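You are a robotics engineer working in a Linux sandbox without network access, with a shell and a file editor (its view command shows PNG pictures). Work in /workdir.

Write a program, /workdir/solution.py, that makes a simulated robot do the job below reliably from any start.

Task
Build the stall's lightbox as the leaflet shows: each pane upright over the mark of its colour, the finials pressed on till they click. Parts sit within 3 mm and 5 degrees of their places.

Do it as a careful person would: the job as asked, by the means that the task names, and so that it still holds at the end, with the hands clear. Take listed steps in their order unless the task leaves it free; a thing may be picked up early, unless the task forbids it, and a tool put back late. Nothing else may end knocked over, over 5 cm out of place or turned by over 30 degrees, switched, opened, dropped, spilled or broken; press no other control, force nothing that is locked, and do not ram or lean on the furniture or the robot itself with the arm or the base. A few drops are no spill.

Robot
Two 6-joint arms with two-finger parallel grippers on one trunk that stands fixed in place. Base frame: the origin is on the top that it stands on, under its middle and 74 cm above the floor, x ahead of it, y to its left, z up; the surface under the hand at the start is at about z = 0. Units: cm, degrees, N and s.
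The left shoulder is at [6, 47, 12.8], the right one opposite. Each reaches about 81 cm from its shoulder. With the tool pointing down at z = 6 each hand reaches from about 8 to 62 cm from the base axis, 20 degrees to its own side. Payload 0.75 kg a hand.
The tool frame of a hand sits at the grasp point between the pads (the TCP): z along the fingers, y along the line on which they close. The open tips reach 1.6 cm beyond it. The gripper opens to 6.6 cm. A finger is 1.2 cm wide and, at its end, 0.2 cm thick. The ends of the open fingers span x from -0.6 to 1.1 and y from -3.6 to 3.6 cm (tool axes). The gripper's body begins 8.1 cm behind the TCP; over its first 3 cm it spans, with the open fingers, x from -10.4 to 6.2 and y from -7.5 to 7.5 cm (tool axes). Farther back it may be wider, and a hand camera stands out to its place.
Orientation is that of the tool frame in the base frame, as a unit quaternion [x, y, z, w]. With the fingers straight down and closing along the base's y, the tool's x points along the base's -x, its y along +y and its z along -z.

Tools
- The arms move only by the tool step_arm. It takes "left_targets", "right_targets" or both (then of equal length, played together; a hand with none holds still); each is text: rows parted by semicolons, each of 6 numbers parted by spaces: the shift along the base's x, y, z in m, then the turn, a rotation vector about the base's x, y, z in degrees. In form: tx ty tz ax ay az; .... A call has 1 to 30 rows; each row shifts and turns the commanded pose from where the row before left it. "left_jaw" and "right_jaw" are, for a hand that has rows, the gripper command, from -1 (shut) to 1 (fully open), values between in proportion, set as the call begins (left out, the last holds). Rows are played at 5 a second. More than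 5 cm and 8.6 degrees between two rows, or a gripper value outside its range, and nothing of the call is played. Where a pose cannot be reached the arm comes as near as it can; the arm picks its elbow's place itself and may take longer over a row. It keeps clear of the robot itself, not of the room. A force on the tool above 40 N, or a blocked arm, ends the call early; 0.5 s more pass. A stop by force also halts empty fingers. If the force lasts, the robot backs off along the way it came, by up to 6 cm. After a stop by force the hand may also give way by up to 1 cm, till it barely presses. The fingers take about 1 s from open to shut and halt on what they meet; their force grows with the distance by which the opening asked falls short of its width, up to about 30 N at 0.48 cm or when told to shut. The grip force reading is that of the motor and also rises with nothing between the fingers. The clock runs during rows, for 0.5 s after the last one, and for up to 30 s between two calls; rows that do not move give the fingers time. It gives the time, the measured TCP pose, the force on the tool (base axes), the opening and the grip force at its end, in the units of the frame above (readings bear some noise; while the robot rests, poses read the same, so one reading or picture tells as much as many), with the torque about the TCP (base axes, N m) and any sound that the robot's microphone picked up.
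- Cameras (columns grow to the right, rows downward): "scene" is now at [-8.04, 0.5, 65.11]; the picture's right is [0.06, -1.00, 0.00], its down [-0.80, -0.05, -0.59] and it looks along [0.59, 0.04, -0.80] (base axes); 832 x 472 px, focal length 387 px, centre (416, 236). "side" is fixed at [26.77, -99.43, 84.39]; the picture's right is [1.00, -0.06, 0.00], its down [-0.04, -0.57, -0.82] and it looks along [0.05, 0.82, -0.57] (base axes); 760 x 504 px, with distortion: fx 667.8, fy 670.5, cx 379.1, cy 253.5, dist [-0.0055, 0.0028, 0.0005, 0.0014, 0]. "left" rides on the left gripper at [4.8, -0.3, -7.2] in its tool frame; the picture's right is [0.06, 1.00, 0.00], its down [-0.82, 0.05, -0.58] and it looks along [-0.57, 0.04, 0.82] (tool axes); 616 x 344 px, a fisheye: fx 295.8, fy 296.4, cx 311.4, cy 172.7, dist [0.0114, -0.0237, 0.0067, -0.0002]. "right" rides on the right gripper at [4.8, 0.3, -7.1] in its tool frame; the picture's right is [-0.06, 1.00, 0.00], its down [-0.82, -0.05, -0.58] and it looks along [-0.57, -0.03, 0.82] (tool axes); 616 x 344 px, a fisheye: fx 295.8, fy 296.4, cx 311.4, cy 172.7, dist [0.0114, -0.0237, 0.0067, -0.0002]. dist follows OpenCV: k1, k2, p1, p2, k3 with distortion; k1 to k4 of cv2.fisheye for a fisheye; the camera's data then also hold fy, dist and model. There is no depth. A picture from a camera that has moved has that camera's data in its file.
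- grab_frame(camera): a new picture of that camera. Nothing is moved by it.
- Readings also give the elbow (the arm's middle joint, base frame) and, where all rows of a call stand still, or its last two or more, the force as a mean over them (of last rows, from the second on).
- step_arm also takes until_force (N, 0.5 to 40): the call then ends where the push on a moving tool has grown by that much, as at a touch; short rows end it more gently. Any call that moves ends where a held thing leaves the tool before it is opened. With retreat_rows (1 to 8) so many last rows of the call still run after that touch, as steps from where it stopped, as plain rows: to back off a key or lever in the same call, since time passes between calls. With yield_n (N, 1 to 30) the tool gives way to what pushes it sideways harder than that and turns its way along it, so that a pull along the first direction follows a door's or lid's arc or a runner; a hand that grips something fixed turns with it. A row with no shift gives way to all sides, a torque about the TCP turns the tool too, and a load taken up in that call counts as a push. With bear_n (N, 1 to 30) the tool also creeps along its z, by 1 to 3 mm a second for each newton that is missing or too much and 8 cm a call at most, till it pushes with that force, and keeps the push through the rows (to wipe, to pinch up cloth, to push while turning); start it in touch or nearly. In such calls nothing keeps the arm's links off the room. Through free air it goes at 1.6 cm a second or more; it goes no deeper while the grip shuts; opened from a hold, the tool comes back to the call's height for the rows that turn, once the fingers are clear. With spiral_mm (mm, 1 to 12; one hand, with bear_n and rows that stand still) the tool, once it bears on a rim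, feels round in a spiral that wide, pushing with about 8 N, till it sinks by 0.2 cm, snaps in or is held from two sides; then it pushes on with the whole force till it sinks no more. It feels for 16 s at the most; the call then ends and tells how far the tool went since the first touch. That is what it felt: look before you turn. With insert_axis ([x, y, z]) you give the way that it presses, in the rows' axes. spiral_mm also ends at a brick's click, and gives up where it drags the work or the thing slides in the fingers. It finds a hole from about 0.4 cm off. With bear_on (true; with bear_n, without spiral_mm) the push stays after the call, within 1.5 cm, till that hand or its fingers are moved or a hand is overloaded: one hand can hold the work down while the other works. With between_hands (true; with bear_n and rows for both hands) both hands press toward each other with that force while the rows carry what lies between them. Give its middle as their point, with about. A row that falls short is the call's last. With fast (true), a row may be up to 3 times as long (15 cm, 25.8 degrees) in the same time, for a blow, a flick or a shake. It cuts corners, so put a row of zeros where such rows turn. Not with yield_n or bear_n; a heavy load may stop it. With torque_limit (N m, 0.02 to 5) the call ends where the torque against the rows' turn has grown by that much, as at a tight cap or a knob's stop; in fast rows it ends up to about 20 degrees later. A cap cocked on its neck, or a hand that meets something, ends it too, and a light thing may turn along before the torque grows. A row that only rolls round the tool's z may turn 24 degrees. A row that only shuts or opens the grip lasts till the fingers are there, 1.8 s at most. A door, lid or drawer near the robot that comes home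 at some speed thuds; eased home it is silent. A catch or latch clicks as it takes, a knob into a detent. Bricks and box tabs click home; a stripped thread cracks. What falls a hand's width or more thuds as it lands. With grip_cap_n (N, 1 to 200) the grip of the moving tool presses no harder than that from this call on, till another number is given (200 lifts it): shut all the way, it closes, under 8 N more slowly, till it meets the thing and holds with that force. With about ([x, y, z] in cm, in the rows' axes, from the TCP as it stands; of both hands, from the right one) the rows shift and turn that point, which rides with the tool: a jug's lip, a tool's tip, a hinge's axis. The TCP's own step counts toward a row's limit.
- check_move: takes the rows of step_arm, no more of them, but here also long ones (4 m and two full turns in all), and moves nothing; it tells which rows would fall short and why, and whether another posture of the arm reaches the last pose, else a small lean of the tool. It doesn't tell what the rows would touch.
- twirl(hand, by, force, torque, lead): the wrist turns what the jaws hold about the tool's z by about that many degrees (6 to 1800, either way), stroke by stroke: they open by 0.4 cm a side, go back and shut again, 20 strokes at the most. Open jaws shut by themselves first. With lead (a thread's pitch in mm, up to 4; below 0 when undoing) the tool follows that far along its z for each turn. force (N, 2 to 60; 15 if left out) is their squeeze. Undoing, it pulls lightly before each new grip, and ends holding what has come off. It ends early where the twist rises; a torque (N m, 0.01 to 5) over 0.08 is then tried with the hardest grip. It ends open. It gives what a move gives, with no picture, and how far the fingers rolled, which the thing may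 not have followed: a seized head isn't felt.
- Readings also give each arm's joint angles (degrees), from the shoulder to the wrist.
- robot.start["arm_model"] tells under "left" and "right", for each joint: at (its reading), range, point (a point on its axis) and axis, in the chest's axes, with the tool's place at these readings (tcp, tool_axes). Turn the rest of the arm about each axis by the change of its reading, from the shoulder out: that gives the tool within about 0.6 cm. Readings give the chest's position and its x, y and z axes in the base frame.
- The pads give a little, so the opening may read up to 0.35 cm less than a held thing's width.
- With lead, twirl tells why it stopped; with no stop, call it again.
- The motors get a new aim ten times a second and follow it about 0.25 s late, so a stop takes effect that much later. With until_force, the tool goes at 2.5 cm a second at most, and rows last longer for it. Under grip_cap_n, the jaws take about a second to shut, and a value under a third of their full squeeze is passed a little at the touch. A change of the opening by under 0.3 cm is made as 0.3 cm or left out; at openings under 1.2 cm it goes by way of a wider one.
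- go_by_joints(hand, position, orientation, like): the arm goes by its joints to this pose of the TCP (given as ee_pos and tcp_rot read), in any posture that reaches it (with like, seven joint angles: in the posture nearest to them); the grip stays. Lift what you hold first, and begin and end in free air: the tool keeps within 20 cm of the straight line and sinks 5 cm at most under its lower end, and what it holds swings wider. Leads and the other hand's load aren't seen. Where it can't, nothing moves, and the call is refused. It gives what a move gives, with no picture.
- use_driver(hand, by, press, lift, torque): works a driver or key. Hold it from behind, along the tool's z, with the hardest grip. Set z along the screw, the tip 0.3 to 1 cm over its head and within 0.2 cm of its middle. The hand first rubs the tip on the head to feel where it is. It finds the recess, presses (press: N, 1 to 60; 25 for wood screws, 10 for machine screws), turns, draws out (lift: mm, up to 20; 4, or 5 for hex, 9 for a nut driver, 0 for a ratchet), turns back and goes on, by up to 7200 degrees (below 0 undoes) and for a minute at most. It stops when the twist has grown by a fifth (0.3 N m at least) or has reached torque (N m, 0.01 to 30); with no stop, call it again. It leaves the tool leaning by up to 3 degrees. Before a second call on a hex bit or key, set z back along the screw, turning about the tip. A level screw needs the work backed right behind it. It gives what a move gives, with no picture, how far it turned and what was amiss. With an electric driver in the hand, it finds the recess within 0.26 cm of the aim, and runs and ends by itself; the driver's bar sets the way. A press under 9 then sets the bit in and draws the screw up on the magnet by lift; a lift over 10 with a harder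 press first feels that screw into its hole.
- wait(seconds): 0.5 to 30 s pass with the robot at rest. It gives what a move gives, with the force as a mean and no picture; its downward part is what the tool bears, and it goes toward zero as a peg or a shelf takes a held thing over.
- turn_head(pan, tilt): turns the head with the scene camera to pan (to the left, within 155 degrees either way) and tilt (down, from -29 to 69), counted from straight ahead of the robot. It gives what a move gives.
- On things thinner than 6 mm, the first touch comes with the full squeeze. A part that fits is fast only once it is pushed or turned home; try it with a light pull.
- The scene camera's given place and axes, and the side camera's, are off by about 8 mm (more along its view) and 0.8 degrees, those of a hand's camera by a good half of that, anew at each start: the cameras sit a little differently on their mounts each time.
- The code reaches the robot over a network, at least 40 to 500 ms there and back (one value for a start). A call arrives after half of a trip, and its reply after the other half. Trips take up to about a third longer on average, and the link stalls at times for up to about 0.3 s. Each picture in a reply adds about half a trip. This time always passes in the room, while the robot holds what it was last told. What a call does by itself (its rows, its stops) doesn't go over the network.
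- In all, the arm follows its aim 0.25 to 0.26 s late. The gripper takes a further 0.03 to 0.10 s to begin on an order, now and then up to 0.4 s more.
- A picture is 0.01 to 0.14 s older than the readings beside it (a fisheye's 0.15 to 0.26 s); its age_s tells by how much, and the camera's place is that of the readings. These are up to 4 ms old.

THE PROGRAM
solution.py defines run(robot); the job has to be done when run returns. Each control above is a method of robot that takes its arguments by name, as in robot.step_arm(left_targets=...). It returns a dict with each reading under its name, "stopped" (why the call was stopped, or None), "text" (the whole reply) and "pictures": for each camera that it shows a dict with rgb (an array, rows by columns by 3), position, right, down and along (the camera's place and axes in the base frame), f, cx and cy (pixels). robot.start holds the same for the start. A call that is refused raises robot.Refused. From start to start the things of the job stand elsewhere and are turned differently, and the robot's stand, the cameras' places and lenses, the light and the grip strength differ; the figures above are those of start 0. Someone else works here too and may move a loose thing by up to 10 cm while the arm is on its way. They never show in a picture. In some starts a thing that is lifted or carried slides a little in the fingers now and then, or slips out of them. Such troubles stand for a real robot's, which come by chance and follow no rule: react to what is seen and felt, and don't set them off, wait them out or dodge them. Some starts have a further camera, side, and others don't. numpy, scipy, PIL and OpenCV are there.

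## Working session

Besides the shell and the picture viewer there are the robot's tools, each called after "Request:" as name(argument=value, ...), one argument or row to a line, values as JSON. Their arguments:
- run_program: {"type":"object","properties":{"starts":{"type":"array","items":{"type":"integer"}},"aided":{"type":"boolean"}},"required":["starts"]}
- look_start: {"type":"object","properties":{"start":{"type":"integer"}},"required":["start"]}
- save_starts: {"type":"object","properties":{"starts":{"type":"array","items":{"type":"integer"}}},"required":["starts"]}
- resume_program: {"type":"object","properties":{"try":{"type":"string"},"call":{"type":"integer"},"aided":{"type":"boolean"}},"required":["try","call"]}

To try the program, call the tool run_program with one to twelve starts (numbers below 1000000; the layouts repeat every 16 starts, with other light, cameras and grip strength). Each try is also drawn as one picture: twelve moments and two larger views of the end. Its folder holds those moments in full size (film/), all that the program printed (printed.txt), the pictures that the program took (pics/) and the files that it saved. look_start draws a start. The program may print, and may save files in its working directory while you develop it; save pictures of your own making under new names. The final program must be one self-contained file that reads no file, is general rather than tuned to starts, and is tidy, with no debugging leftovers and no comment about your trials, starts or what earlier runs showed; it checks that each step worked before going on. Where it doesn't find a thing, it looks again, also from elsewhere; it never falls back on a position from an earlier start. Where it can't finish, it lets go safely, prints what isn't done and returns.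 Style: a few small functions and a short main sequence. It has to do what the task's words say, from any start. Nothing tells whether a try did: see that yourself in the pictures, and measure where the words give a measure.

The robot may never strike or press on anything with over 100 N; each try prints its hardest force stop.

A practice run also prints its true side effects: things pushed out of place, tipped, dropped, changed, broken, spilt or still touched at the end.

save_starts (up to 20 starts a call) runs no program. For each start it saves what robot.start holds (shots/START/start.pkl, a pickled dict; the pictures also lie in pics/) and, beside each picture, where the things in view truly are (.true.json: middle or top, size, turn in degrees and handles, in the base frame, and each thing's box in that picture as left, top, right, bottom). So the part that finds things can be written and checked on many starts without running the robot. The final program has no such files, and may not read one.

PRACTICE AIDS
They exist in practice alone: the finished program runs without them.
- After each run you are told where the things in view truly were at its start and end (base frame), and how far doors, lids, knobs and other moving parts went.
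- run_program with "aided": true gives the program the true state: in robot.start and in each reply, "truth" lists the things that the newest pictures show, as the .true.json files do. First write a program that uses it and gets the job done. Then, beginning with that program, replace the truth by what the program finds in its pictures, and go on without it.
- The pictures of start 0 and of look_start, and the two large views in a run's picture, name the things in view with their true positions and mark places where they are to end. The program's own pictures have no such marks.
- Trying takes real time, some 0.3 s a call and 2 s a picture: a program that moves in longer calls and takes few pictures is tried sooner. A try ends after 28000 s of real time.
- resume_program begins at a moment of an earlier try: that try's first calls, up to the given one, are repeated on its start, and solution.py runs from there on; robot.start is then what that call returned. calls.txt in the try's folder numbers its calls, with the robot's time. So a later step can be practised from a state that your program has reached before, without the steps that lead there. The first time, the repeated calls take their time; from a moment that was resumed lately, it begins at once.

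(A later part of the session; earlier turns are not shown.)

```bash
cd /workdir && cat src/f_survey.py
```

```text
# ---------------------------------------------------------------- finding things

def patches(view, paint, z, step=0.25, extent=(30, 60)):
    """Connected patches of a paint, as seen on level z: an array of x and y for each, largest first."""
    cells = grid(step, *extent, 0) + [0, 0, z]
    pixels = view.pixels(cells)
    mask = (sample(view.painted(paint), pixels) > 0.5) & view.frames(pixels)
    count, labels = cv2.connectedComponents(np.uint8(mask).reshape(2 * int(extent[0] / step) + 1, -1))
    return sorted((cells[labels.ravel() == k, :2] for k in range(1, count)), key=len, reverse=True)


def square_pose(patch):
    """Pose of the smallest rectangle round a patch, turned by at most 45 degrees."""
    centre, _, yaw = cv2.minAreaRect(np.float32(patch))
    return shift(*centre) @ turn(2, (yaw + 45) % 90 - 45)


def find_plinth(bench):
    """Sets the plinth's frame from a scene picture; False if that does not show it."""
    view = bench.overview()
    view.pose, view.spread = shift(-35) @ view.pose, FIXED
    candidates = []
    for patch in patches(view, 'red', PLINTH_TOP)[:5]:
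        plinth = Plinth()
        plinth.pose, plinth.spread = square_pose(patch), np.r_[2, 2, 2, 0.01, 0.01, 5]
        search([view], plinth, [], np.vstack([np.diag([1.2, 1.2, 0, 0, 0, 2]), np.r_[1.5 * view.pose[:3, 2], 0, 0, 0]]), (0.5, 0.3, 0.25))
        adjust([view], [plinth], reaches=(3, 2))
        candidates.append(plinth)
    best = max(candidates, key=lambda p: p.support, default=None)
    if best is None or best.fit < 0.4:
        return False
    bench.head = inv(best.pose) @ shift(-35)
    # What lifts the plinth off the table is the camera's error along its view, which the arms do not share.
    for arm in bench.arms:
        arm.base = inv(shift(*-view.pose[:3, 2] * best.pose[2, 3] / view.pose[2, 2]) @ best.pose) @ shift(-35)
    return True


def sight_plinth(bench, view):
    """Keeps a camera pose that was fitted to the plinth, for the calibration of its arm."""
    if bench.plinth.support > 60 and bench.plinth.fit > 0.6:
        view.arm.sightings.append((view.arm.q, view.pose, view.doubt))
        calibrate(view.arm)
        return True
    return False


def sight_fingers(arm, view):
    own = copy.copy(view)
    own.pose, own.spread, own.balls, own.fingers = np.eye(4), FIXED, np.zeros((0, 4)), 0 * view.fingers
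    tips = Fingertips(inv(arm.nominal_mount), arm.gap)
    search([own], tips, [], np.diag([0.5, 0.5, 1, 0, 0, 0]), (0.3, 0.2, 0.12))
    adjust([own], [tips], reaches=(8, 4, 2))
    if tips.fit > 0.7:
        arm.finger_sightings = [(tips.pose, tips.doubt)]


def calibrate_on_plinth(bench, arm):
    """Shows the plinth to the arm's camera from postures that differ widely, and returns these views."""
    options = bench.viewpoints(arm, (0, 0, PLINTH_TOP), (26, 29, 32), (45, 55, 65, 75), 14)
    options = options[bench.room(arm, options, FLOOR, balls=bench.body(arm.partner)) > 5]
    been, views = [arm.aim], []
    for _ in range(8):
        apart = cdist(options * [2, 1, 1, 1, 1, 1], np.array(been) * [2, 1, 1, 1, 1, 1])
        been.append(options[(np.minimum(apart.min(1), 70) - 0.3 * apart[:, -1]).argmax() if been[1:] else apart.argmin()])
        bench.travel(arm, been[-1])
        view = bench.look(arm)
        seems = Plinth()
        search([view], seems, [], np.diag([1.5, 1.5, 0, 0, 0, 2]), (0.5, 0.4, 0.3))
        view.pose, view.spread = inv(seems.pose) @ view.pose, np.r_[1, 1, 1, 3, 3, 3]
        adjust([view], [bench.plinth], reaches=(8, 5, 3, 2))
        sight_fingers(arm, view)
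        if sight_plinth(bench, view):
            views.append(view)
        if len(views) >= 4 and arm.finger_sightings:
            return views
    raise Trouble('the %s camera could not be calibrated' % arm.name)


def tour(bench):
    """Pictures of all the room in which parts may lie."""
    views = []
    for side in (1, -1):
        for x, y, z, slant in ((-13, 10, 1, 0.3), (-12, 27, 1, 0.3), (3, 28, 2, 0.2), (4, 26, 7, 0.9)):
            direction = np.array([-slant, 0, 1]) + bench.random.normal(0, 0.1, 3)
            views += bench.inspect(grid(4, 8, 12, 0) + [x, side * y, z], direction, (27, 32))
    for arm in bench.arms:
        bench.park(arm)
    return views + [bench.overview()]


def retrace(bench):
    """Pictures of where the parts that were lost were last seen, and of the ground there."""
    views = []
    for part, aside in itertools.product(bench.lost, (-0.5, 0.5)):
        below = grid(4, 8, 8, 0) + part.middle * [1, 1, 0] + 2 * Z
        views += bench.inspect(np.vstack([below, cuboid(part.boxes()[0])]), np.array([-0.4, aside, 1]), (25, 30))
    return views


def read_marks(views):
    """The colour of the mark on each side of the plinth."""
    seen = []
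    for Q in QUARTERS:
        points = apply(Q, grid(1, 0, 2, 0) + [6.59, 0, PLINTH_TOP])
        seen.append(np.median(np.vstack([sample(v.rgb, v.pixels(points))[v.shows(points)] for v in views]), axis=0))
    return min(itertools.permutations(COLOURS),
               key=lambda order: norm(np.diff(np.log(np.divide(seen, [PAINTS[colour][1][2] for colour in order])))))


# Points in a part that show one paint from most sides; the first is looked for first.
SIGNS = {
    'roof': [((0, 0, 4.2), 'brass')] + [((x, y, 0.6), 'red') for x in (-6.6, 0, 6.6) for y in (-6.6, 6.6)],
    'pane': [((0, y, z), None) for z in (11.9, 7, 2.6) for y in (-4.6, 4.6)],
    'post': [((x, x, z), 'wood') for z in (8, 4, 13) for x in (-0.5, 0.5)] + [((0, 0, 15), 'brass')],
    'candle': [((0, 0, 5.5), 'flame')],
    'finial': [((0, 0, 1.2), 'brass')],
}
# Points beside a part that do not show that paint.
BESIDE = {
    'roof': [(x, y, 0.6) for x, y in ((-9, 0), (9, 0), (0, -9), (0, 9))],
    'pane': [(0, y, z) for y, z in ((-6, 11), (6, 11), (-6, 5), (6, 5), (-3, 13.7), (3, 13.7))],
    'post': [(x, y, 8) for x, y in ((-2, 0), (2, 0), (0, -2), (0, 2))],
    'candle': [(x, y, 5.5) for x, y in ((-1.5, 0), (1.5, 0), (0, -1.5), (0, 1.5))],
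    'finial': [(0, -2, 1.2), (0, 2, 1.2), (0, 0, -1), (0, 0, 3.4)],
}
KIT = [('roof', None, 1)] + [('pane', colour, 1) for colour in COLOURS] + [('post', None, 4), ('finial', None, 4), ('candle', None, 1)]
SURE, LIKELY = 0.78, 0.6


def merit(part):
    return (part.standing + part.fit / 2) * min(1, part.support / (20 if part.kind == 'finial' else 45))


def lying(kind):
    return shift(z=WIDTH[kind] / 2) @ turn(1, 90)


def ground(points, others):
    """The height of the table, the board, the plinth or the lightbox's roof at each point."""
    slabs = FLOOR + [box for other in others if other.placed for box in other.boxes() if box[1][0] > 7]
    return np.max([(np.abs(points - T[:3, 3]) < half)[:, :2].all(1) * (T[2, 3] + half[2]) for T, half in slabs], axis=0)


def paint_at(views, points, paint):
    """How well the views that frame each point agree that it has this paint."""
    total, count = 0, 2
    for view in views:
        pixels = view.pixels(points)
        weight = view.frames(pixels)
        total, count = total + weight * sample(view.painted(paint, 1.5), pixels), count + weight
    return total / count


def sharpest(views, points, boxes, count=5):
    """The views that show these points largest."""
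    size = [view.shows(points, boxes).mean() * view.focal[0] / norm(points.mean(0) - view.eye) for view in views]
    return [views[k] for k in np.argsort(size)[::-1][:count] if size[k] > 0]


def without(view, boxes):
    """The view with these boxes masked out."""
    view = copy.copy(view)
    view.fingers = view.fingers.copy()
    for T, half in boxes:
        corners = cuboid((T, half + 0.3))
        if angle(corners - view.eye, view.pose[:3, 2]).max() < 75:
            cv2.fillConvexPoly(view.fingers, cv2.convexHull(np.int32(view.pixels(corners))), 1)
    return view


def hunches(views, kind, colour, others):
    """Where the paint suggests such a part: for each of the likeliest spots, the poses that it may have there."""
    signs = [(np.array(point, float), paint or colour) for point, paint in SIGNS[kind]]
    cells, poses = grid(0.5, 32, 52, 0) - 11 * X, []
    cells = cells[box_distance(cells + 2 * Z, FURNITURE[1:]).min(1) > 0.5]
    cells[:, 2] = ground(cells, others)
    taken = [box for other in others for box in other.boxes()]
    views = [without(view, taken) for view in views]
    for attitude in [np.eye(4)] + [lying(kind)] * (kind != 'roof'):
        anchor = apply(attitude, signs[0][0])
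        spots = cells[box_distance(cells + anchor[2] * Z, taken).min(1) > 0.4]
        spots = spots[np.argsort(-paint_at(views, spots + anchor[2] * Z, signs[0][1]))[:800]]
        yaws = np.arange(0, 360, 15.0 if signs[1:] else 30.0 if attitude[2, 2] < 0.5 else 360)
        poses.append((nudge(np.c_[spots, 0 * spots])[:, None] @ turn(2, yaws) @ shift(*-anchor[:2]) @ attitude).reshape(-1, 4, 4))
    poses = np.vstack(poses)
    score = np.mean([paint_at(views, apply(poses, [point])[:, 0], paint) for point, paint in signs], axis=0)
    score -= 0.7 * np.mean([paint_at(views, apply(poses, [point])[:, 0], signs[len(signs) // 2][1]) for point in BESIDE[kind]], axis=0)
    middles = apply(poses, [np.mean([point for point, _ in signs], axis=0)])[:, 0]
    score[box_distance(middles * [1, 1, 0] + 2 * Z, FURNITURE[1:]).min(1) < 1] = 0
    for _ in range(6):
        best = score.argmax()
        if score[best] < 0.05:
            return
        yield poses[best]
        score[norm(middles - middles[best], axis=1) < 1.8] = 0


def variants(kind, pose, others):
    """Poses that are easily taken for this one."""
    if kind in ('roof', 'pane'):
        return [pose]
    if kind == 'post':
        return pose @ turn(2, np.arange(-30, 60, 15.0))
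    sign = np.array(SIGNS[kind][0][0], float)
    spot = apply(pose, sign)[None] * [1, 1, 0]
    spot = shift(*spot[0, :2], ground(spot, others)[0])
    lies = turn(2, np.arange(0, 360, 30.0)) @ shift(-sign[2]) @ lying(kind)
    return spot @ np.vstack([lies, [np.eye(4)]])


def swings(part, sizes):
    """Shifts of these sizes along x, y and z, and turns round them about the part's middle."""
    lever = part.pose[:3, 3] - part.middle
    return np.block([[np.eye(3), np.zeros((3, 3))], [np.cross(np.radians(np.eye(3)), lever), np.eye(3)]]) * np.c_[sizes]


def pin_down(views, kind, colour, pose, others):
    """The part that fits the views best near this pose; `standing` tells how well it stands out."""
    trials = [Part(kind, T, colour) for T in variants(kind, pose, others)]
    corners = np.vstack([cuboid(box) for box in trials[-1].boxes()])
    views = sharpest(views, corners, [box for other in others for box in other.boxes()])
    shifts = nudge(np.pad(grid(0.25, 1, 1, 0), ((0, 0), (0, 3))))
    for part in trials:
        scores = contrast(views, part, others, shifts @ part.pose, 0.3)
        part.pose, part.standing = shifts[scores.argmax()] @ part.pose, scores.max()
    trials = sorted(trials, key=lambda part: -part.standing)[:3]
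    for part in trials:
        tilt = 7 if kind == 'candle' else 3
        part.spread = np.r_[0.4, 0.4, 0.2 if kind in ('candle', 'roof') else 0.06, tilt, tilt, 10]
        search(views, part, others, swings(part, part.spread), (0.5, 0.3, 0.2))
        adjust([copy.copy(view) for view in views], [part], others, (4, 2))
        part.standing = contrast(views, part, others, part.pose[None], 0.3)[0]
    return max(trials, key=merit)


def find(bench, views, kind, colour):
    """The likeliest part of this kind that is not yet known, or None."""
    others = bench.others(None)
    found = [pin_down(views, kind, colour, part.pose, others) for part in bench.lost if (part.kind, part.colour) == (kind, colour)]
    for pose in hunches(views, kind, colour, others):
        part = pin_down(views, kind, colour, pose, others)
        if box_distance(part.middle, [box for other in others for box in other.boxes()]).min() > 0.15:
            found.append(part)
            if merit(part) > SURE:
                break
    return max(found, key=merit, default=None)


def stripes(view, post, others):
    """For each face of a post: 1 if the view shows a groove on it, as a brass or a dark band, -1 if it is plain, else 0."""
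    verdicts, boxes = np.zeros(4), [box for other in others for box in other.boxes()]
    heights = np.arange(3.5, 14, 0.5)
    spine = apply(post.pose, np.outer(heights, Z))
    if norm(spine.mean(0) - view.eye) > 32 or view.shows(spine, boxes).mean() < 0.3:
        return verdicts
    seems = Part('post', post.pose)
    search([view], seems, others, np.diag([0.3, 0.3, 0, 0, 0, 0]), (0.4, 0.25))
    for k, face in enumerate(seems.pose @ QUARTERS):
        points = apply(face, [[0.8, y, z] for z in heights for y in np.linspace(-0.6, 0.6, 9)])
        rows = view.shows(points, boxes).reshape(-1, 9).all(1)
        if abs(heading(apply(inv(face), view.eye))) < 42 and rows.sum() > 4:
            rgb = np.log(sample(view.rgb, view.pixels(points)).reshape(-1, 9, 3)[rows] + 0.02)
            across = np.median([rgb[..., 2] - rgb[..., 0], rgb[..., 0]], axis=1)
            dips = np.minimum(across[:, :3].max(1), across[:, -3:].max(1)) - across[:, 3:6].min(1)
            verdicts[k] = 1 * (dips > [0.6, 1.2]).any() - 1 * (np.ptp(across[:, 1:-1], axis=1).max() < 0.3)
    return verdicts


def grooved(views, post, others):
    """For each face of a post: 1 if the views tell that it has a groove, -1 if the face opposite has, else 0."""
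    votes = sum((stripes(view, post, others) for view in views), np.zeros(4))
    return np.sign(votes - np.roll(votes, 2))


def find_grooves(bench, views, post):
    """Looks at a post's faces till it is known which two have the grooves, and turns its frame to match."""
    others = bench.others(post)
    for attempt in range(8):
        seems = pin_down(views, 'post', None, post.pose, others)
        post.pose = seems.pose if merit(seems) > LIKELY else post.pose
        verdicts = grooved(views, post, others)
        if verdicts.all():
            post.pose = post.pose @ QUARTERS[(verdicts + np.roll(verdicts, -1)).argmax()]
            post.examined = True
            return
        faces = (post.pose @ QUARTERS)[verdicts == 0]
        in_sight = faces[:, :3, 0] @ unit(np.array([-20, 0, 40]) - post.pose[:3, 3])
        face = faces[np.argmax(in_sight + attempt * bench.random.random(len(faces)))]
        aside = 0.25 * np.sign(face[0, 1]) * (-1) ** (attempt + 1)
        views += bench.inspect(apply(face, grid(1, 0, 0, 4) + [1, 0, 10]), face[:3, :3] @ [1, aside, 0.8], (17, 21, 25))
    raise Trouble('the grooves of a post cannot be made out')


def take_stock(bench):
    """Looks for the parts whose whereabouts are not known."""
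    def missing():
        return [(kind, colour) for kind, colour, count in KIT
                for _ in range(count - sum((part.kind, part.colour) == (kind, colour) for part in bench.parts))]

    views = []
    for look_round, enough in ((retrace, SURE), (tour, LIKELY)):
        views += look_round(bench) if missing() else []
        for kind, colour in missing() if views else []:
            part = find(bench, views, kind, colour)
            if part and merit(part) < SURE:
                views += bench.inspect(cuboid(part.boxes()[0]), np.array([-0.7, 0, 1]), (24, 29))
                part = find(bench, views, kind, colour)
            if part and merit(part) > enough:
                bench.parts.append(part)
    if missing():
        raise Trouble('the %s cannot be found' % Part(missing()[0][0], None, missing()[0][1]))
    bench.lost = []
    if bench.fixtures[0] is UNKNOWN:
        bench.fixtures = [box for part in bench.parts for box in part.holder()]
    for post in [part for part in bench.parts if part.kind == 'post' and not part.examined]:
        find_grooves(bench, views, post)
```

```bash
cd /workdir && cat src/g_plan.py src/i_main.py
```

```text
# ---------------------------------------------------------------- choosing a hand and a grasp

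def grasps(points, azimuths, tilts, depth, cost, skews=(0,)):
    """Tool poses in a part's frame that pinch it at these points, and what it costs to place it so.

    A skewed grasp serves only to move a part that lies in a tight spot.
    """
    rows = list(itertools.product(points, skews, azimuths, tilts))
    return (np.array([shift(*p) @ turn(0, s) @ turn(2, a) @ turn(1, t) @ DOWN @ shift(-PAD, 0, -depth) for p, s, a, t in rows]),
            np.array([np.inf if s else cost(p, abs(t)) for p, s, _, t in rows]))


def up_to(limit):
    return range(-limit, limit + 1, 10)


ROUND = range(0, 360, 20)
GRASPS = {
    'candle': grasps([(0, 0, 3)], ROUND, up_to(70), 0.3, lambda p, t: t / 40),
    'post': grasps([(0, 0, z) for z in (5, 7, 9, 11, 13)], range(0, 360, 90), up_to(90), 0.3, lambda p, t: p[2] / 8 + t / 80),
    'pane': grasps([(0, y, z) for y in (-3.2, -1.6, 0, 1.6, 3.2) for z in (8.5, 10, 11.3)], (90, 270), up_to(80), 0.2,
                   lambda p, t: abs(p[1]) / 5 + t / 60 + ((p[2] - 8.5) / 2.5) ** 2),
    'roof': grasps([(0, 0, 4.3)], ROUND, up_to(40), 0.6, lambda p, t: t / 20),
    'finial': grasps([(0, 0, 1.2)], (0, 180), up_to(140), 1.1, lambda p, t: abs(t - 50) / 40 + max(t - 70, 0) ** 2 / 250,
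                     (0, -25, 25, 90)),
}
ASTRIDE, STRADDLE = grasps([(0, 0, 2.3)], ROUND, up_to(30), 1.65, lambda p, t: t / 15), 0.8
# For each kind: the opening to reach for it, the turns that leave it the same,
# and how far over its joint it arrives.
OPENING = {'candle': 6.2, 'post': 3.4, 'pane': 2.2, 'roof': 4.6, 'finial': 3.2}
SYMMETRY = {'candle': ROUND, 'post': (0,), 'pane': (0, 180), 'roof': range(0, 360, 90), 'finial': ROUND}
HOVER = {'candle': 1.5, 'post': 1.5, 'pane': PIN + 1, 'roof': 1.5, 'finial': 1.5}
BACK, LIFT, LET_GO = shift(z=-6), shift(z=3.5), 1.4
DETOUR = 1.5

# A place for a part: `entry` is how far over it the part first meets what takes it.
Place = collections.namedtuple('Place', 'kind colour pose entry')
# `early` is how far over the goal a pane is let go, to slide down its grooves. Without a place, the
# part is only set down at the goal, or held. With `giver`, a grasp and a pose, the other hand brings it first.
Plan = collections.namedtuple('Plan', 'cost arm part grasp place goal early giver', defaults=(0, None))
NO_PLAN = Plan(np.inf, *[None] * 5)


def rate(bench, arm, part, stations, gaps):
    """The cost of each row of tool poses that one arm is to pass through; infinite where it cannot."""
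    q = arm.posture(np.stack(stations, 1))
    spare = slack(q).min(1)
    cost = np.where((spare > 2.5) & (np.abs(np.diff(q, axis=1)).max((1, 2)) < 45), 4 / spare, np.inf)
    boxes, tightest = bench.obstacles(part), np.full(len(q), 9.0)
    for k, gap in enumerate(gaps):
        good = np.flatnonzero(np.isfinite(cost))
        if len(good):
            floor, room = (bench.room(arm, q[good, k], some, gap, margin=0.6) for some in (FLOOR, boxes[len(FLOOR):]))
            cost[good[(room <= 0) | (floor < -0.1)]] = np.inf
            tightest[good] = np.minimum(tightest[good], np.abs(room))
    return cost + 1 / (tightest + 0.4)


def rate_picks(bench, arm, part, poses, grasp):
    """The cost of each grasp with which the arm may take the part at each of these poses: (poses, grasps).

    A grasp costs more for being like one that has failed.
    """
    clear = (box_distance(apply(grasp, HAND_BALLS[:, :3]), BLOCKS[part.kind]).min(2) - HAND_BALLS[:, 3]).min(1) > 0.5
    at = (np.array(poses)[:, None] @ grasp).reshape(-1, 4, 4)
    cost = rate(bench, arm, part, [at, at @ BACK, LIFT @ at], (OPENING[part.kind], OPEN, WIDTH[part.kind]))
    for snag in bench.snags:
        alike = (at[:, :3, 1] @ snag[:3, 1]) ** 8 * np.maximum(at[:, :3, 2] @ snag[:3, 2], 0) ** 4
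        cost += DETOUR * alike * (norm(at[:, :3, 3] - snag[:3, 3], axis=1) < 3)
    return np.where(clear, cost.reshape(len(poses), -1), np.inf)


def holds(bench, arm, part):
    """The grasps with which the arm has the part or may take it, and what each costs."""
    if arm.held:
        return inv(arm.grip)[None], np.zeros(1)
    grasp, cost = GRASPS[part.kind]
    return grasp, rate_picks(bench, arm, part, [part.pose], grasp)[0] + np.isinf(cost) + (np.inf if arm.partner.held else 0)


def placings(bench, arm, part, places, grasp, cost):
    """For each grasp, the best plan to bring the part, held so, into one of the places."""
    width, options, costs = WIDTH[part.kind], [], []
    for place in places:
        for spin, early in itertools.product(SYMMETRY[part.kind], (0, 1, 2, 3) if part.kind == 'pane' else (0,)):
            at = place.pose @ turn(2, spin) @ grasp
            heights = (place.entry + HOVER[part.kind], early, (place.entry + early) / 2)
            costs.append(cost + early / 2 + rate(bench, arm, part, [shift(z=z) @ at for z in heights] + [shift(z=early) @ at @ BACK],
                                                 (width, width + LET_GO, width, width + LET_GO)))
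            options.append((place, place.pose @ turn(2, spin), early))
    return [Plan(c.min(), arm, part, G, *options[c.argmin()]) for G, c in zip(grasp, np.transpose(costs))]


def cheapest(plans, count):
    return sorted(plans, key=lambda plan: plan.cost)[:count]


def pair_costs(part, grasp, endings):
    """The cost of each plan if its hand is to take the part from one that has each grasp: (grasps, plans)."""
    balls = hand_balls(OPENING[part.kind])
    takers = apply(np.array([plan.grasp for plan in endings]), balls[:, :3])[:, None]
    apart = np.array([(norm(giver[:, None] - takers, axis=3) - balls[:, 3] - balls[:, 3:]).min((1, 2))
                      for giver in apply(grasp, balls[:, :3])])
    return np.where(apart > 1, 1 / np.maximum(apart, 1), np.inf) + [plan.cost + DETOUR for plan in endings]


def handover(bench, part, grasp, pick_costs, endings):
    """The best plan in which one hand takes the part and passes it to the hand of these plans."""
    taker, middle, best = endings[0].arm, BLOCKS[part.kind][0][0], NO_PLAN
    meetings = np.array([shift(x, y, z) @ turn(2, yaw) @ turn(0, lean) @ inv(middle) for x in (-16, -8) for y in (-12, 0, 12)
                         for z in (20, 28) for yaw in range(0, 360, 30) for lean in (-40, 0, 40)])
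    meetings = meetings[box_distance(apply(meetings, part.balls(np.eye(4))[:, :3]), bench.obstacles(part)).min((1, 2)) > 4]
    picks = np.argsort(pick_costs)[:150]
    grasp, endings = grasp[picks], cheapest(endings, 4500 // len(picks))
    costs = pick_costs[picks, None] + pair_costs(part, grasp, endings)
    for k, e in zip(*np.unravel_index(np.argsort(costs, axis=None)[:min(25, np.isfinite(costs).sum())], costs.shape)):
        hands = ((taker.partner, meetings @ grasp[k]), (taker, meetings @ endings[e].grasp))
        total = costs[k, e] + sum(rate(bench, arm, part, [at, at @ BACK], (OPEN, OPEN)) - 0.3 for arm, at in hands)
        for m in np.argsort(total)[:5]:
            q = [arm.posture(np.array([at[m], at[m] @ BACK])) for arm, at in hands]
            if total[m] < best.cost and bench.apart(taker.partner, *q, OPENING[part.kind]) > 0.8:
                best = endings[e]._replace(cost=total[m], part=part, giver=(grasp[k], meetings[m]))
    return best


def lendings(part, endings):
    """Plans in which the other hand only holds the part, so that it can be taken back for one of these plans."""
    grasp = GRASPS[part.kind][0]
    costs = pair_costs(part, grasp, cheapest(endings, 30)).min(1)
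    return [Plan(cost, endings[0].arm.partner, part, G, None, None) for G, cost in zip(grasp, costs)]


def free_spots(bench, part, attitude):
    """Poses on the board in which the part, in this attitude, is well clear of everything."""
    spots = np.array([shift(x, y, BOARD_TOP) @ turn(2, yaw) @ attitude
                      for x in (-13, -6, 1) for y in range(-24, 25, 6) for yaw in range(0, 360, 30)])
    balls = part.balls(np.eye(4))
    room = box_distance(apply(spots, balls[:, :3]), bench.obstacles(part)[len(FLOOR):]).min(2) - balls[:, 3]
    return spots[room.min(1) > 2.5]


def set_down(bench, part, starts, endings):
    """The best plan to set the part down on a free spot from which it can be placed."""
    attitude = np.eye(4) if part.origin[2, 2] > 0.7 and part.kind not in HOLDERS else lying(part.kind)
    spots, best = free_spots(bench, part, attitude), NO_PLAN

    def costs_there(arm, grasp, cost):
        """The cheapest of these grasps that come from above at the spots, and what they cost at each."""
        cost = np.where((attitude @ grasp)[:, 2, 2] < -0.4, cost, np.inf)
        few = np.argsort(cost)[:max(1, min(12, np.isfinite(cost).sum()))]
        return grasp[few], cost[few] + rate_picks(bench, arm, part, spots, grasp[few])

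    if len(spots):
        onward = np.min([costs_there(arm, GRASPS[part.kind][0], [plan.cost for plan in endings[arm]])[1].min(1)
                         for arm in bench.arms], axis=0)
        for arm in bench.arms:
            grasp, cost = costs_there(arm, *starts[arm])
            total = cost + onward[:, None] + DETOUR
            s, g = np.unravel_index(total.argmin(), total.shape)
            if total[s, g] < best.cost:
                best = Plan(total[s, g], arm, part, grasp[g], None, spots[s])
    return best


def next_parts(bench, places):
    """The parts that may go next: one that is in a hand or stands in the way at a place, or else any that fits."""
    fitting = [part for part in bench.loose() if any((place.kind, place.colour) == (part.kind, part.colour) for place in places)]
    astray = [part for part in fitting if norm(part.middle[:2]) < 10 and part.middle[2] > PLINTH_TOP]
    return [arm.held for arm in bench.arms if arm.held] or astray or fitting


def choose(bench, places):
    """The best plan that takes a part to one of these places, or nearer to it."""
    options, cases, known = [NO_PLAN], [], {}
    for part in next_parts(bench, places):
        own = [place for place in places if place.colour == part.colour]
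        if part.colour not in known:
            known[part.colour] = {arm: placings(bench, arm, part, own, *GRASPS[part.kind]) for arm in bench.arms}
        starts, endings = {arm: holds(bench, arm, part) for arm in bench.arms}, known[part.colour]
        cases.append((part, starts, endings))
        for arm, (grasp, cost) in starts.items():
            plans = placings(bench, arm, part, own, grasp, cost) if arm.held else endings[arm]
            # A grip with which the part has failed to go in is less and less worth keeping.
            doubt = DETOUR * max(part.tries - 1, 0) ** 2 * bool(arm.held)
            options += [plan._replace(cost=plan.cost + extra + doubt, part=part) for plan, extra in zip(plans, cost)]
    for part, starts, endings in cases:
        if min(plan.cost for plan in options) > min(plan.cost for arm in bench.arms for plan in endings[arm]) + DETOUR + 1:
            if part.kind in HOLDERS:
                options += [handover(bench, part, *starts[arm.partner], endings[arm]) for arm in bench.arms]
                options += [handover(bench, part, *starts[arm], lendings(part, endings[arm])) for arm in bench.arms if arm.held]
            if part.kind not in HOLDERS or part.kind == 'post' and np.isinf([plan.cost for plan in options]).all():
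                options.append(set_down(bench, part, starts, endings))
    best = min(options, key=lambda plan: plan.cost)
    if not np.isfinite(best.cost):
        if not any(arm.held for arm in bench.arms):
            bench.lose(cases[0][0], 'cannot be taken')
        raise Trouble('no hand can bring the %s to its place' % cases[0][0])
    return best


# ---------------------------------------------------------------- the job

def get_bearings(bench):
    """Finds the plinth, calibrates both arms on it, and returns the colours of its marks."""
    for arm in bench.arms:
        arm.follow([bench.rest_posture(arm)])
    for pan, tilt in ((0, 55), (15, 50), (-15, 60), (0, 45)):
        bench.robot.turn_head(pan=pan, tilt=tilt)
        if find_plinth(bench):
            break
    else:
        raise Trouble('the plinth cannot be found')
    views = []
    for arm in bench.arms:
        views += calibrate_on_plinth(bench, arm)
        bench.park(arm)
    return read_marks(views)


def leaflet(marks):
    """The steps in their order; the places of one step may be filled in any order."""
    far_first = CORNERS[[1, 2, 0, 3]]
    on_pin = shift(z=TENON + POST_BODY + ROOF_PLATE)
    panes = [Place('pane', colour, Q @ shift(PITCH, 0, PLINTH_TOP), POST_BODY) for Q, colour in zip(QUARTERS, marks)]
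    return ([[Place('candle', None, shift(z=PLINTH_TOP), 0.8)]]
            + [[Place('post', None, corner, TENON)] for corner in far_first]
            + [panes, [Place('roof', None, shift(z=EAVES), PIN)]]
            + [[Place('finial', None, on_pin @ corner, PIN - ROOF_PLATE)] for corner in far_first])


def recover(bench, trouble):
    """Gets the hands clear of things after a setback; a part that is still held stays in its hand."""
    print('Setback: %s.' % trouble)
    for arm in bench.arms:
        with contextlib.suppress(Trouble):
            if arm.held:
                arm.jaws(0)
                check_grip(bench, arm)
        with contextlib.suppress(Trouble):
            if arm.held and not arm.partner.held:
                lift(bench, arm)
            elif arm.at_work:
                let_go(arm)


def fill(bench, places):
    """Brings parts into these places, and tries again after each setback."""
    for _ in range(11 + 3 * len(places)):
        try:
            take_stock(bench)
            plan = choose(bench, places)
            fetch(bench, plan)
            if plan.place:
                put_in(bench, plan)
                places = [place for place in places if place is not plan.place]
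            elif plan.goal is not None:
                put_down(bench, plan.arm, plan.goal)
            if not places:
                return
        except Trouble as trouble:
            recover(bench, trouble)
    raise Trouble('a %s could not be put in' % places[0].kind)


def press_home(bench):
    """Presses finials from above till as many clicks have held; those that were not heard to click come first."""
    finials = [part for part in bench.parts if part.kind == 'finial']
    for part in 3 * [part for part in finials if not part.clicked] + 2 * finials:
        if bench.clicks() >= len(finials):
            return
        try:
            press(bench, part)
        except Trouble as trouble:
            recover(bench, trouble)
    if bench.clicks() < len(finials):
        raise Trouble('a finial does not click')


def put_away(bench, arm):
    """Sets the held part back where it was taken from or, failing that, on a free spot."""
    part = arm.held
    spots = [part.origin, *free_spots(bench, part, lying(part.kind)), *free_spots(bench, part, np.eye(4))]
    costs = rate_picks(bench, arm, part, spots, inv(arm.grip)[None])
    put_down(bench, arm, spots[np.isfinite(costs).argmax()])


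def stand_back(bench):
    """Puts away what a hand still holds, and parks both arms."""
    for arm in bench.arms:
        with contextlib.suppress(Trouble):
            if arm.held:
                put_away(bench, arm)
    for arm in bench.arms:
        with contextlib.suppress(Trouble):
            bench.park(arm)


def run(robot):
    bench = Bench(robot)
    try:
        for places in leaflet(get_bearings(bench)):
            fill(bench, places)
        press_home(bench)
        print('The lightbox is built.')
    except Trouble as trouble:
        done = collections.Counter(part.kind for part in bench.parts if part.placed)
        todo = collections.Counter(kind for kind, _, count in KIT for _ in range(count)) - done
        print('Gave up: %s.' % trouble, *['Not in place: %d x %s.' % (count, kind) for kind, count in todo.items()])
    stand_back(bench)
```

```bash
cd /workdir && cat src/h_handle.py
```

```text
# ---------------------------------------------------------------- taking and placing a part

def slips(arm, part):
    """Likely moves of a held part: it can slide between the pads, and swing about the line on which they close."""
    tool = arm.tool()
    swing = np.r_[np.cross(np.radians(tool[:3, 1]), part.pose[:3, 3] - tool[:3, 3]), tool[:3, 1]]
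    return np.vstack([np.c_[(tool[:3, :3] * [0.6, 0.25, 0.6]).T, np.zeros((3, 3))], 7 * swing])


def made_out(part):
    """Whether enough of a part's outline was found. Over the roof, the lower half of a finial mirrors its red."""
    return part.support > 12 and part.fit > (0.25 if part.kind == 'finial' and part.pose[2, 3] > EAVES else 0.4)


def glance(bench, arm, part, grasp):
    """A list with a picture of the part from aside, to go with the one taken along the fingers."""
    if arm.partner.held is part:
        view = bench.overview()
        adjust([view], [bench.building()], bench.loose())
        view.spread = FIXED
        return [view]
    closing, camera = (part.pose @ grasp)[:3, 1], (arm.tool() @ arm.mount())[:3, 3]
    side = np.sign(closing @ (arm.foot()[:3, 3] + camera - 2 * part.middle))
    try:
        return [bench.look_at(cuboid(part.boxes()[0]), Z + 0.7 * side * closing, (17, 21, 25), [arm])]
    except Trouble:
        return []


def sight(bench, arm, part, aside=()):
    """Fits a part to a new picture of the hand that is to take it, and to those from aside; False if it is not made out."""
    view, others, before = bench.look(arm), bench.others(part), part.pose
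    view.spread, views = FIXED, [*aside, view]
    if aside and part.kind == 'finial':
        part.pose = pin_down(views, part.kind, None, part.pose, others).pose
    search(views, part, others, slips(arm.partner, part) if arm.partner.held is part else np.diag([0.5, 0.5, 0.05, 0, 0, 3]))
    part.spread = np.r_[0.3, 0.3, 0.1, 1, 1, 3]
    adjust(views, [part], others, (8, 4, 2))
    found, _, _, sought = trace(view, part, others, 2)
    if made_out(part) and len(found) >= 0.2 * sought:
        return True
    part.pose = before
    return False


def gripping(arm):
    """Whether the opening is that of the held part; a finial may also be held by its ends."""
    width = WIDTH[arm.held.kind] + 0.9 * arm.grip[1, 2] ** 2
    return max(width - 0.7, width / 4) < arm.gap < width + 0.5


def check_grip(bench, arm):
    if not gripping(arm):
        part, arm.held = arm.held, None
        if arm.partner.held is part:
            raise Trouble('the other hand missed the %s' % part)
        bench.lose(part, 'is not in the fingers')


def differ(A, B, distance, degrees):
    v = gap_between(A, B)
    return norm(v[:3]) > distance or norm(v[3:]) > degrees


def reach_in(arm, at, opening):
    """Moves the fingers round a part, in steps that are short enough to stop gently at what is in the way."""
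    arm.at_work = True
    arm.creep(at @ shift(z=-3), opening=opening)
    for depth in (1.7, 0.6):
        arm.creep(at @ shift(z=-depth))
        if (inv(at) @ arm.tool())[2, 3] < -depth - 0.6:
            raise Trouble('something is in the way of the fingers')
    arm.settle(at, within=0.12)


def seize(bench, arm, part, grasp):
    """Closes the fingers on a part that is loose, or held out by the other hand."""
    expected, giver = part.pose @ grasp, arm.partner
    aside = glance(bench, arm, part, grasp)
    bench.travel(arm, arm.posture(expected @ BACK), opening=OPEN)
    if not sight(bench, arm, part, aside):
        if giver.held is part:
            raise Trouble('the %s cannot be made out in the fingers' % part)
        bench.lose(part, 'is not where it was')
    if giver.held is part:
        giver.grip = inv(giver.tool()) @ part.pose
    at = part.pose @ grasp
    if differ(expected, at, 2, 20):
        raise Trouble('the %s is not quite where it seemed to be' % part)
    bench.snags.append(at)
    reach_in(arm, at, OPENING[part.kind])
    arm.jaws(0)
    # The fingers centre the part and square it to their pads.
    slip = unnudge(inv(arm.tool()) @ part.pose @ grasp) * [1, 0, 1, 0, 1, 0]
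    arm.held, arm.grip, part.tries = part, nudge(slip) @ inv(grasp), 0
    check_grip(bench, arm)
    bench.snags.pop()


def lift(bench, arm):
    """Raises the held part till it is clear of what it stood on or in."""
    start = arm.tool()
    for height in np.arange(1, 15) * 1.2:
        balls = arm.held.balls(arm.held.pose)
        if (box_distance(balls[:, :3], bench.obstacles(arm.held)).min(1) - balls[:, 3]).min() > 0.6:
            return
        arm.creep(shift(z=height) @ start, learn=0.3)


def pick(bench, arm, part, grasp):
    at = part.pose @ grasp
    bench.make_way(arm, arm.posture(np.array([at @ BACK, at, LIFT @ at])))
    seize(bench, arm, part, grasp)
    part.origin = part.pose
    arm.creep(LIFT @ arm.tool())
    lift(bench, arm)
    check_grip(bench, arm)


def carry(bench, arm, pose, *later):
    """Brings the held part to a pose, with the other arm clear of that and of the later ones."""
    postures = arm.posture(np.array([pose, *later]) @ inv(arm.grip))
    bench.make_way(arm, postures)
    bench.travel(arm, postures[0])
    check_grip(bench, arm)


def fetch(bench, plan):
    """Gets the part into the hand that is to place it."""
    first, grasp = (plan.arm.partner, plan.giver[0]) if plan.giver else (plan.arm, plan.grasp)
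    if not first.held:
        pick(bench, first, plan.part, grasp)
    if plan.giver:
        carry(bench, first, plan.giver[1])
        seize(bench, plan.arm, plan.part, plan.grasp)
        let_go(first)
        check_grip(bench, plan.arm)


class Watch:
    """The free arm's camera, looking at a joint from two sides while the other arm works on it."""

    def __init__(self, bench, plan):
        self.bench, self.part, self.arm, self.free = bench, plan.part, plan.arm, plan.arm.partner
        self.anchor, self.slipped, self.seen = None, False, []
        arm, free, entry = self.arm, self.free, plan.place.entry
        half, top = BLOCKS[self.part.kind][0][1], max(T[2, 3] + size[2] for T, size in BLOCKS[self.part.kind]) - 0.5
        foot = np.array([[x, y, 0.2] for x in (-half[0], half[0]) for y in (-half[1], half[1])])
        joint = apply(shift(z=entry) @ plan.goal, np.vstack([foot, foot + 1.5 * Z]))
        around = np.vstack([apply(shift(z=entry) @ plan.goal, foot * 0.7 + top * Z), joint[:4] * [1.3, 1.3, 0] + 4 * Z])
        target, at = joint.mean(0), shift(z=plan.early) @ plan.goal @ inv(arm.grip)
        sweep = np.vstack([bench.body(arm), bench.body(arm, arm.posture(np.array([at, at @ BACK])))])
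        best = 35 if target[2] < 10 else 14
        q = bench.viewpoints(free, target, (15, 19, 24, 30), best + np.array([-12, 0, 12, 26]), 12)
        q = q[bench.room(free, q, bench.obstacles(), OPEN, balls=sweep) > 1]
        if not len(q):
            raise Trouble('the place of the %s cannot be seen' % self.part)
        rays, boxes = (free.tool(q) @ free.mount())[:, :3, 3] - target, bench.obstacles(self.part)
        cost = (norm(rays, axis=1) / 15 + 2 / slack(q) + np.abs(np.degrees(np.arcsin(unit(rays)[:, 2])) - best) / 35
                - 3 * bench.visible(free, q, joint, boxes) - bench.visible(free, q, around, boxes))
        level = unit(rays[:, :2])
        self.postures, self.pairs = q, cost + cost[:, None] + 3 * (level @ level.T) ** 4 + cdist(q, q, 'chebyshev') / 150
        self.move_on(self.pairs.min(1) + np.abs(q - free.aim).max(1) / 300)

    def move_on(self, costs):
        """Takes the camera to the cheapest station that it can get to."""
        for k in np.argsort(costs)[:12]:
            way = self.bench.route(self.free, self.postures[k])
            if way is not None:
                self.station = k
                return self.free.follow(way, opening=OPEN)
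            self.pairs[:, k] += 1
        raise Trouble('the place of the %s cannot be seen' % self.part)

    def views(self):
        bench, arm = self.bench, self.arm
        first, then = bench.look(self.free), arm.tool()
        self.move_on(self.pairs[self.station])
        views = [first, bench.look(self.free)]
        if arm.held:
            first.carried = {arm.held: arm.tool() @ inv(then)}
        views += [] if self.part.kind == 'pane' else [bench.look(arm)]
        for view in views:
            bench.align(view)
        return views

    def measure(self):
        """Fits the part and the cameras to new pictures; False if the part is not made out."""
        self.seen = self.views()
        bench, part, views = self.bench, self.part, self.seen
        ways = slips(self.arm, part) if self.arm.held else swings(part, [0.2, 0.2, 0.6, 2, 2, 1])
        others, start = bench.others(part), part.pose
        score, near = search(views, part, others, ways / 4), part.pose
        # Close over its pin, which is of brass too, a finial would seem to have slipped.
        over_pin = part.kind == 'finial' and self.arm.held and part.pose[2, 3] < EAVES + PIN + 0.9
        part.pose = start
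        self.slipped = not over_pin and search(views, part, others, ways) > score + 0.025
        if not self.slipped:
            part.pose = near
        rise, spin = 0.3 if self.slipped or self.anchor is None else 0.12, 0.5 if part.kind == 'post' else 2
        part.spread = np.r_[0.3, 0.3, rise, 2, 2, spin]
        adjust(views, [bench.building(), part], bench.loose(), (6, 4, 2))
        return made_out(part)

    def measure_load(self):
        """Measures the grip. Unless the part has slipped, this starts from the first result, so that errors do not add up."""
        arm = self.arm
        check_grip(self.bench, arm)
        arm.grip = arm.grip if self.anchor is None else self.anchor
        if not (self.measure() or self.measure()):
            raise Trouble('the %s cannot be made out in the fingers' % self.part)
        arm.grip = inv(arm.tool()) @ arm.held.pose
        if self.slipped or self.anchor is None:
            self.anchor = arm.grip


def splay(bench, plan, views):
    """How far the two posts of a pane stand wider apart at their tops than they should."""
    posts = sorted((part for part in bench.parts if part.kind == 'post'), key=lambda post: norm(post.middle - plan.part.middle))[:2]
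    leaning, rest = [copy.copy(post) for post in posts], bench.building(*posts)
    for post in leaning:
        post.spread = np.r_[0.05, 0.05, 0.02, 1, 1, 1]
        search(views, post, [rest, *leaning, *bench.loose()], np.diag([0, 0, 0, 2, 2, 0])[3:5], (0.4, 0.25, 0.15))
    adjust(views, [rest] + leaning, bench.loose(), (6, 4, 2))
    a, b = (apply(post.pose, (TENON + POST_BODY) * Z) @ plan.goal[:3, 1] for post in leaning)
    return abs(a - b) - 2 * PITCH


def enter(plan, watch):
    """Touches down lightly, a little elsewhere each time, till the part sinks into its joint."""
    arm, finial, misses = plan.arm, plan.part.kind == 'finial', 0
    mouth, hover = shift(z=plan.place.entry) @ plan.goal, HOVER[plan.part.kind]
    # The height at which the part is measured: for a finial, well clear of its pin, which is of brass too.
    gauge = 1.4 if finial else 0.5
    for _ in range(16):
        watch.measure_load()
        off = gap_between(mouth, arm.held.pose)
        near = norm(off[:2]) < 0.5 and norm(off[3:5]) < (5 if finial else 3.5)
        if near and off[2] < -0.35:
            return
        if differ(plan.grasp, inv(arm.grip), 1, 15):
            raise Trouble('the %s has shifted in the fingers' % plan.part)
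        if off[2] < (0.2 if near else hover - 0.8):
            arm.creep(shift(z=(0.4 if near else hover - 0.5) - off[2]) @ arm.tool(), learn=0)
        if not near or off[2] > gauge + 0.6:
            arm.settle(shift(z=max(hover - 0.6, gauge)) @ mouth @ inv(arm.grip), arm.grip, 0.15)
            arm.creep(shift(z=gauge) @ mouth @ inv(arm.grip))
            continue
        aside = 0.05 * np.sqrt(max(misses - 1, 0)) * np.array([np.cos(2.4 * misses), np.sin(2.4 * misses)])
        over = shift(*aside, 0.25) @ mouth @ inv(arm.grip)
        arm.settle(over, arm.grip)
        arm.creep(shift(z=-0.95) @ over, learn=0)
        if arm.tool()[2, 3] > over[2, 3] - 0.5:
            arm.creep(shift(z=gauge + 0.2) @ arm.tool(), learn=0)
        elif finial:
            return
        misses += 1
    raise Trouble('the %s does not go in' % plan.part)


def slide(plan, start, end):
    """Moves a part that is in its joint from one height over its goal to another, in short steps; returns where it got to."""
    for height in np.linspace(start, end, int(abs(end - start) / 1.1) + 2)[1:]:
        plan.arm.creep(shift(z=height) @ plan.goal @ inv(plan.arm.grip), learn=0.5 * (height > 0))
        reached = plan.part.pose[2, 3] - plan.goal[2, 3]
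        if reached > height + 1.2:
            break
    return reached


def insert(bench, plan, watch):
    """Gets the part into its joint and down it; a pane that spreads its posts has missed a groove."""
    kind, entry = plan.part.kind, plan.place.entry
    for _ in range(4):
        enter(plan, watch)
        height = slide(plan, entry - 0.7, 5) if kind == 'pane' else entry - 0.7
        if kind != 'pane' or splay(bench, plan, watch.views()) < 0.58:
            height = slide(plan, height, plan.early or (0.1 if kind == 'finial' else -0.3))
            if height < plan.early + (0.9 if kind == 'pane' else 0.55):
                return
        slide(plan, height, entry + HOVER[kind])
    raise Trouble('the %s does not go down' % plan.part)


def bear_down(arm):
    """Pushes down harder and harder, keeping the tool over its spot; True if something clicks."""
    bias, spot, clicks = arm.bias, arm.tool(), arm.clicks
    with contextlib.suppress(Trouble):
        for _ in range(24):
            sunk = spot[2, 3] - arm.tool()[2, 3]
            if arm.clicks != clicks or arm.force[2] > 33 or sunk > 1.3:
                break
            arm.creep(shift(z=-sunk - 0.55) @ spot, learn=0.8)
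    arm.bias = bias
    return arm.clicks > clicks


def press(bench, part):
    """Sets the nearly shut fingertips astride the point of a finial on its pin, and presses."""
    grasp, cost = ASTRIDE
    pose, at = part.pose, part.pose @ grasp
    costs = [cost + rate(bench, arm, part, [at, shift(z=-0.5) @ at, at @ BACK], (STRADDLE, STRADDLE, OPEN))
             + bench.random.uniform(0, 0.5, len(at)) for arm in bench.arms]
    k, g = np.unravel_index(np.argmin(costs), np.shape(costs))
    arm = bench.arms[k]
    bench.make_way(arm, arm.posture(np.array([at[g], at[g] @ BACK])))
    bench.travel(arm, arm.posture(at[g] @ BACK), opening=OPEN)
    sight(bench, arm, part)
    at, part.pose = shift(*apply(part.pose, 2.3 * Z) - apply(pose, 2.3 * Z)) @ at[g], pose
    arm.at_work = True
    arm.creep(shift(z=1.8) @ at, opening=STRADDLE)
    arm.settle(shift(z=0.6) @ at)
    arm.creep(at, learn=0)
    bear_down(arm)
    let_go(arm)


def let_go(arm):
    """Eases off, opens the fingers a little and draws the hand back."""
    arm.held, arm.at_work, opening = None, False, min(OPEN, arm.gap + LET_GO)
    for _ in range(3):
        with contextlib.suppress(Trouble):
            arm.creep(arm.tool(), learn=0)
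            arm.jaws(opening)
            break
    with contextlib.suppress(Trouble):
        arm.creep(arm.tool() @ BACK, learn=0)


def put_down(bench, arm, goal):
    part = arm.held
    carry(bench, arm, LIFT @ goal, goal)
    arm.creep(shift(z=0.7) @ goal @ inv(arm.grip))
    arm.creep(shift(z=-0.2) @ goal @ inv(arm.grip), learn=0)
    let_go(arm)
    part.pose = goal


def sits(plan):
    """Whether the part, as last seen, is in its place. A pane's grooves keep it there along its width."""
    off = unnudge(inv(plan.goal) @ plan.part.pose) * [1, plan.part.kind != 'pane', 1, 1, 1, 1]
    distance, degrees = (0.75, 12) if plan.part.kind == 'finial' else (0.5, 4.5)
    return norm(off[:2]) < distance and off[2] < (0.65 if plan.part.kind == 'roof' else 0.45) and norm(off[3:5]) < degrees


def arrival(bench, plan):
    """The pose over its joint to which the part is carried: with room for a slip, where the arm's reach allows."""
    poses = np.array([shift(z=plan.place.entry + HOVER[plan.part.kind] + more) @ plan.goal for more in (1.5, 0.7, 0)])
    at = poses @ inv(plan.arm.grip)
    costs = rate(bench, plan.arm, plan.part, [at, at[[2, 2, 2]]], [plan.arm.gap])
    return poses[np.argmax(np.isfinite(costs) | [False, False, True])]


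def fasten(plan, watch):
    """Presses a finial home as it is held. Without a click, it must at least be seen to be on its pin."""
    if not bear_down(plan.arm):
        plan.arm.creep(plan.arm.tool(), learn=0)
        watch.measure_load()
        if not sits(plan):
            raise Trouble('the finial is not on its pin')


def release(bench, plan, watch):
    """Lets a part go in its joint, and looks whether it sits there."""
    part = plan.part
    let_go(plan.arm)
    part.pose = plan.goal
    if not (watch.measure() or watch.measure()):
        bench.lose(part, 'is not in its place')
    if not sits(plan):
        raise Trouble('the %s does not sit right' % part)
    if part.kind == 'post' and grooved(watch.seen, part, bench.others(part))[:2].min() < 0:
        part.examined = False
        raise Trouble('the grooves of the post face the wrong way')


def put_in(bench, plan):
    """Brings the held part into its place, and makes sure that it sits there."""
    part, clicks = plan.part, bench.clicks()
    part.tries += 1
    carry(bench, plan.arm, arrival(bench, plan), plan.goal)
    watch = Watch(bench, plan)
    insert(bench, plan, watch)
    if part.kind == 'finial':
        fasten(plan, watch)
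    release(bench, plan, watch)
    part.pose, part.placed, part.clicked = plan.goal, True, bench.clicks() > clicks
```

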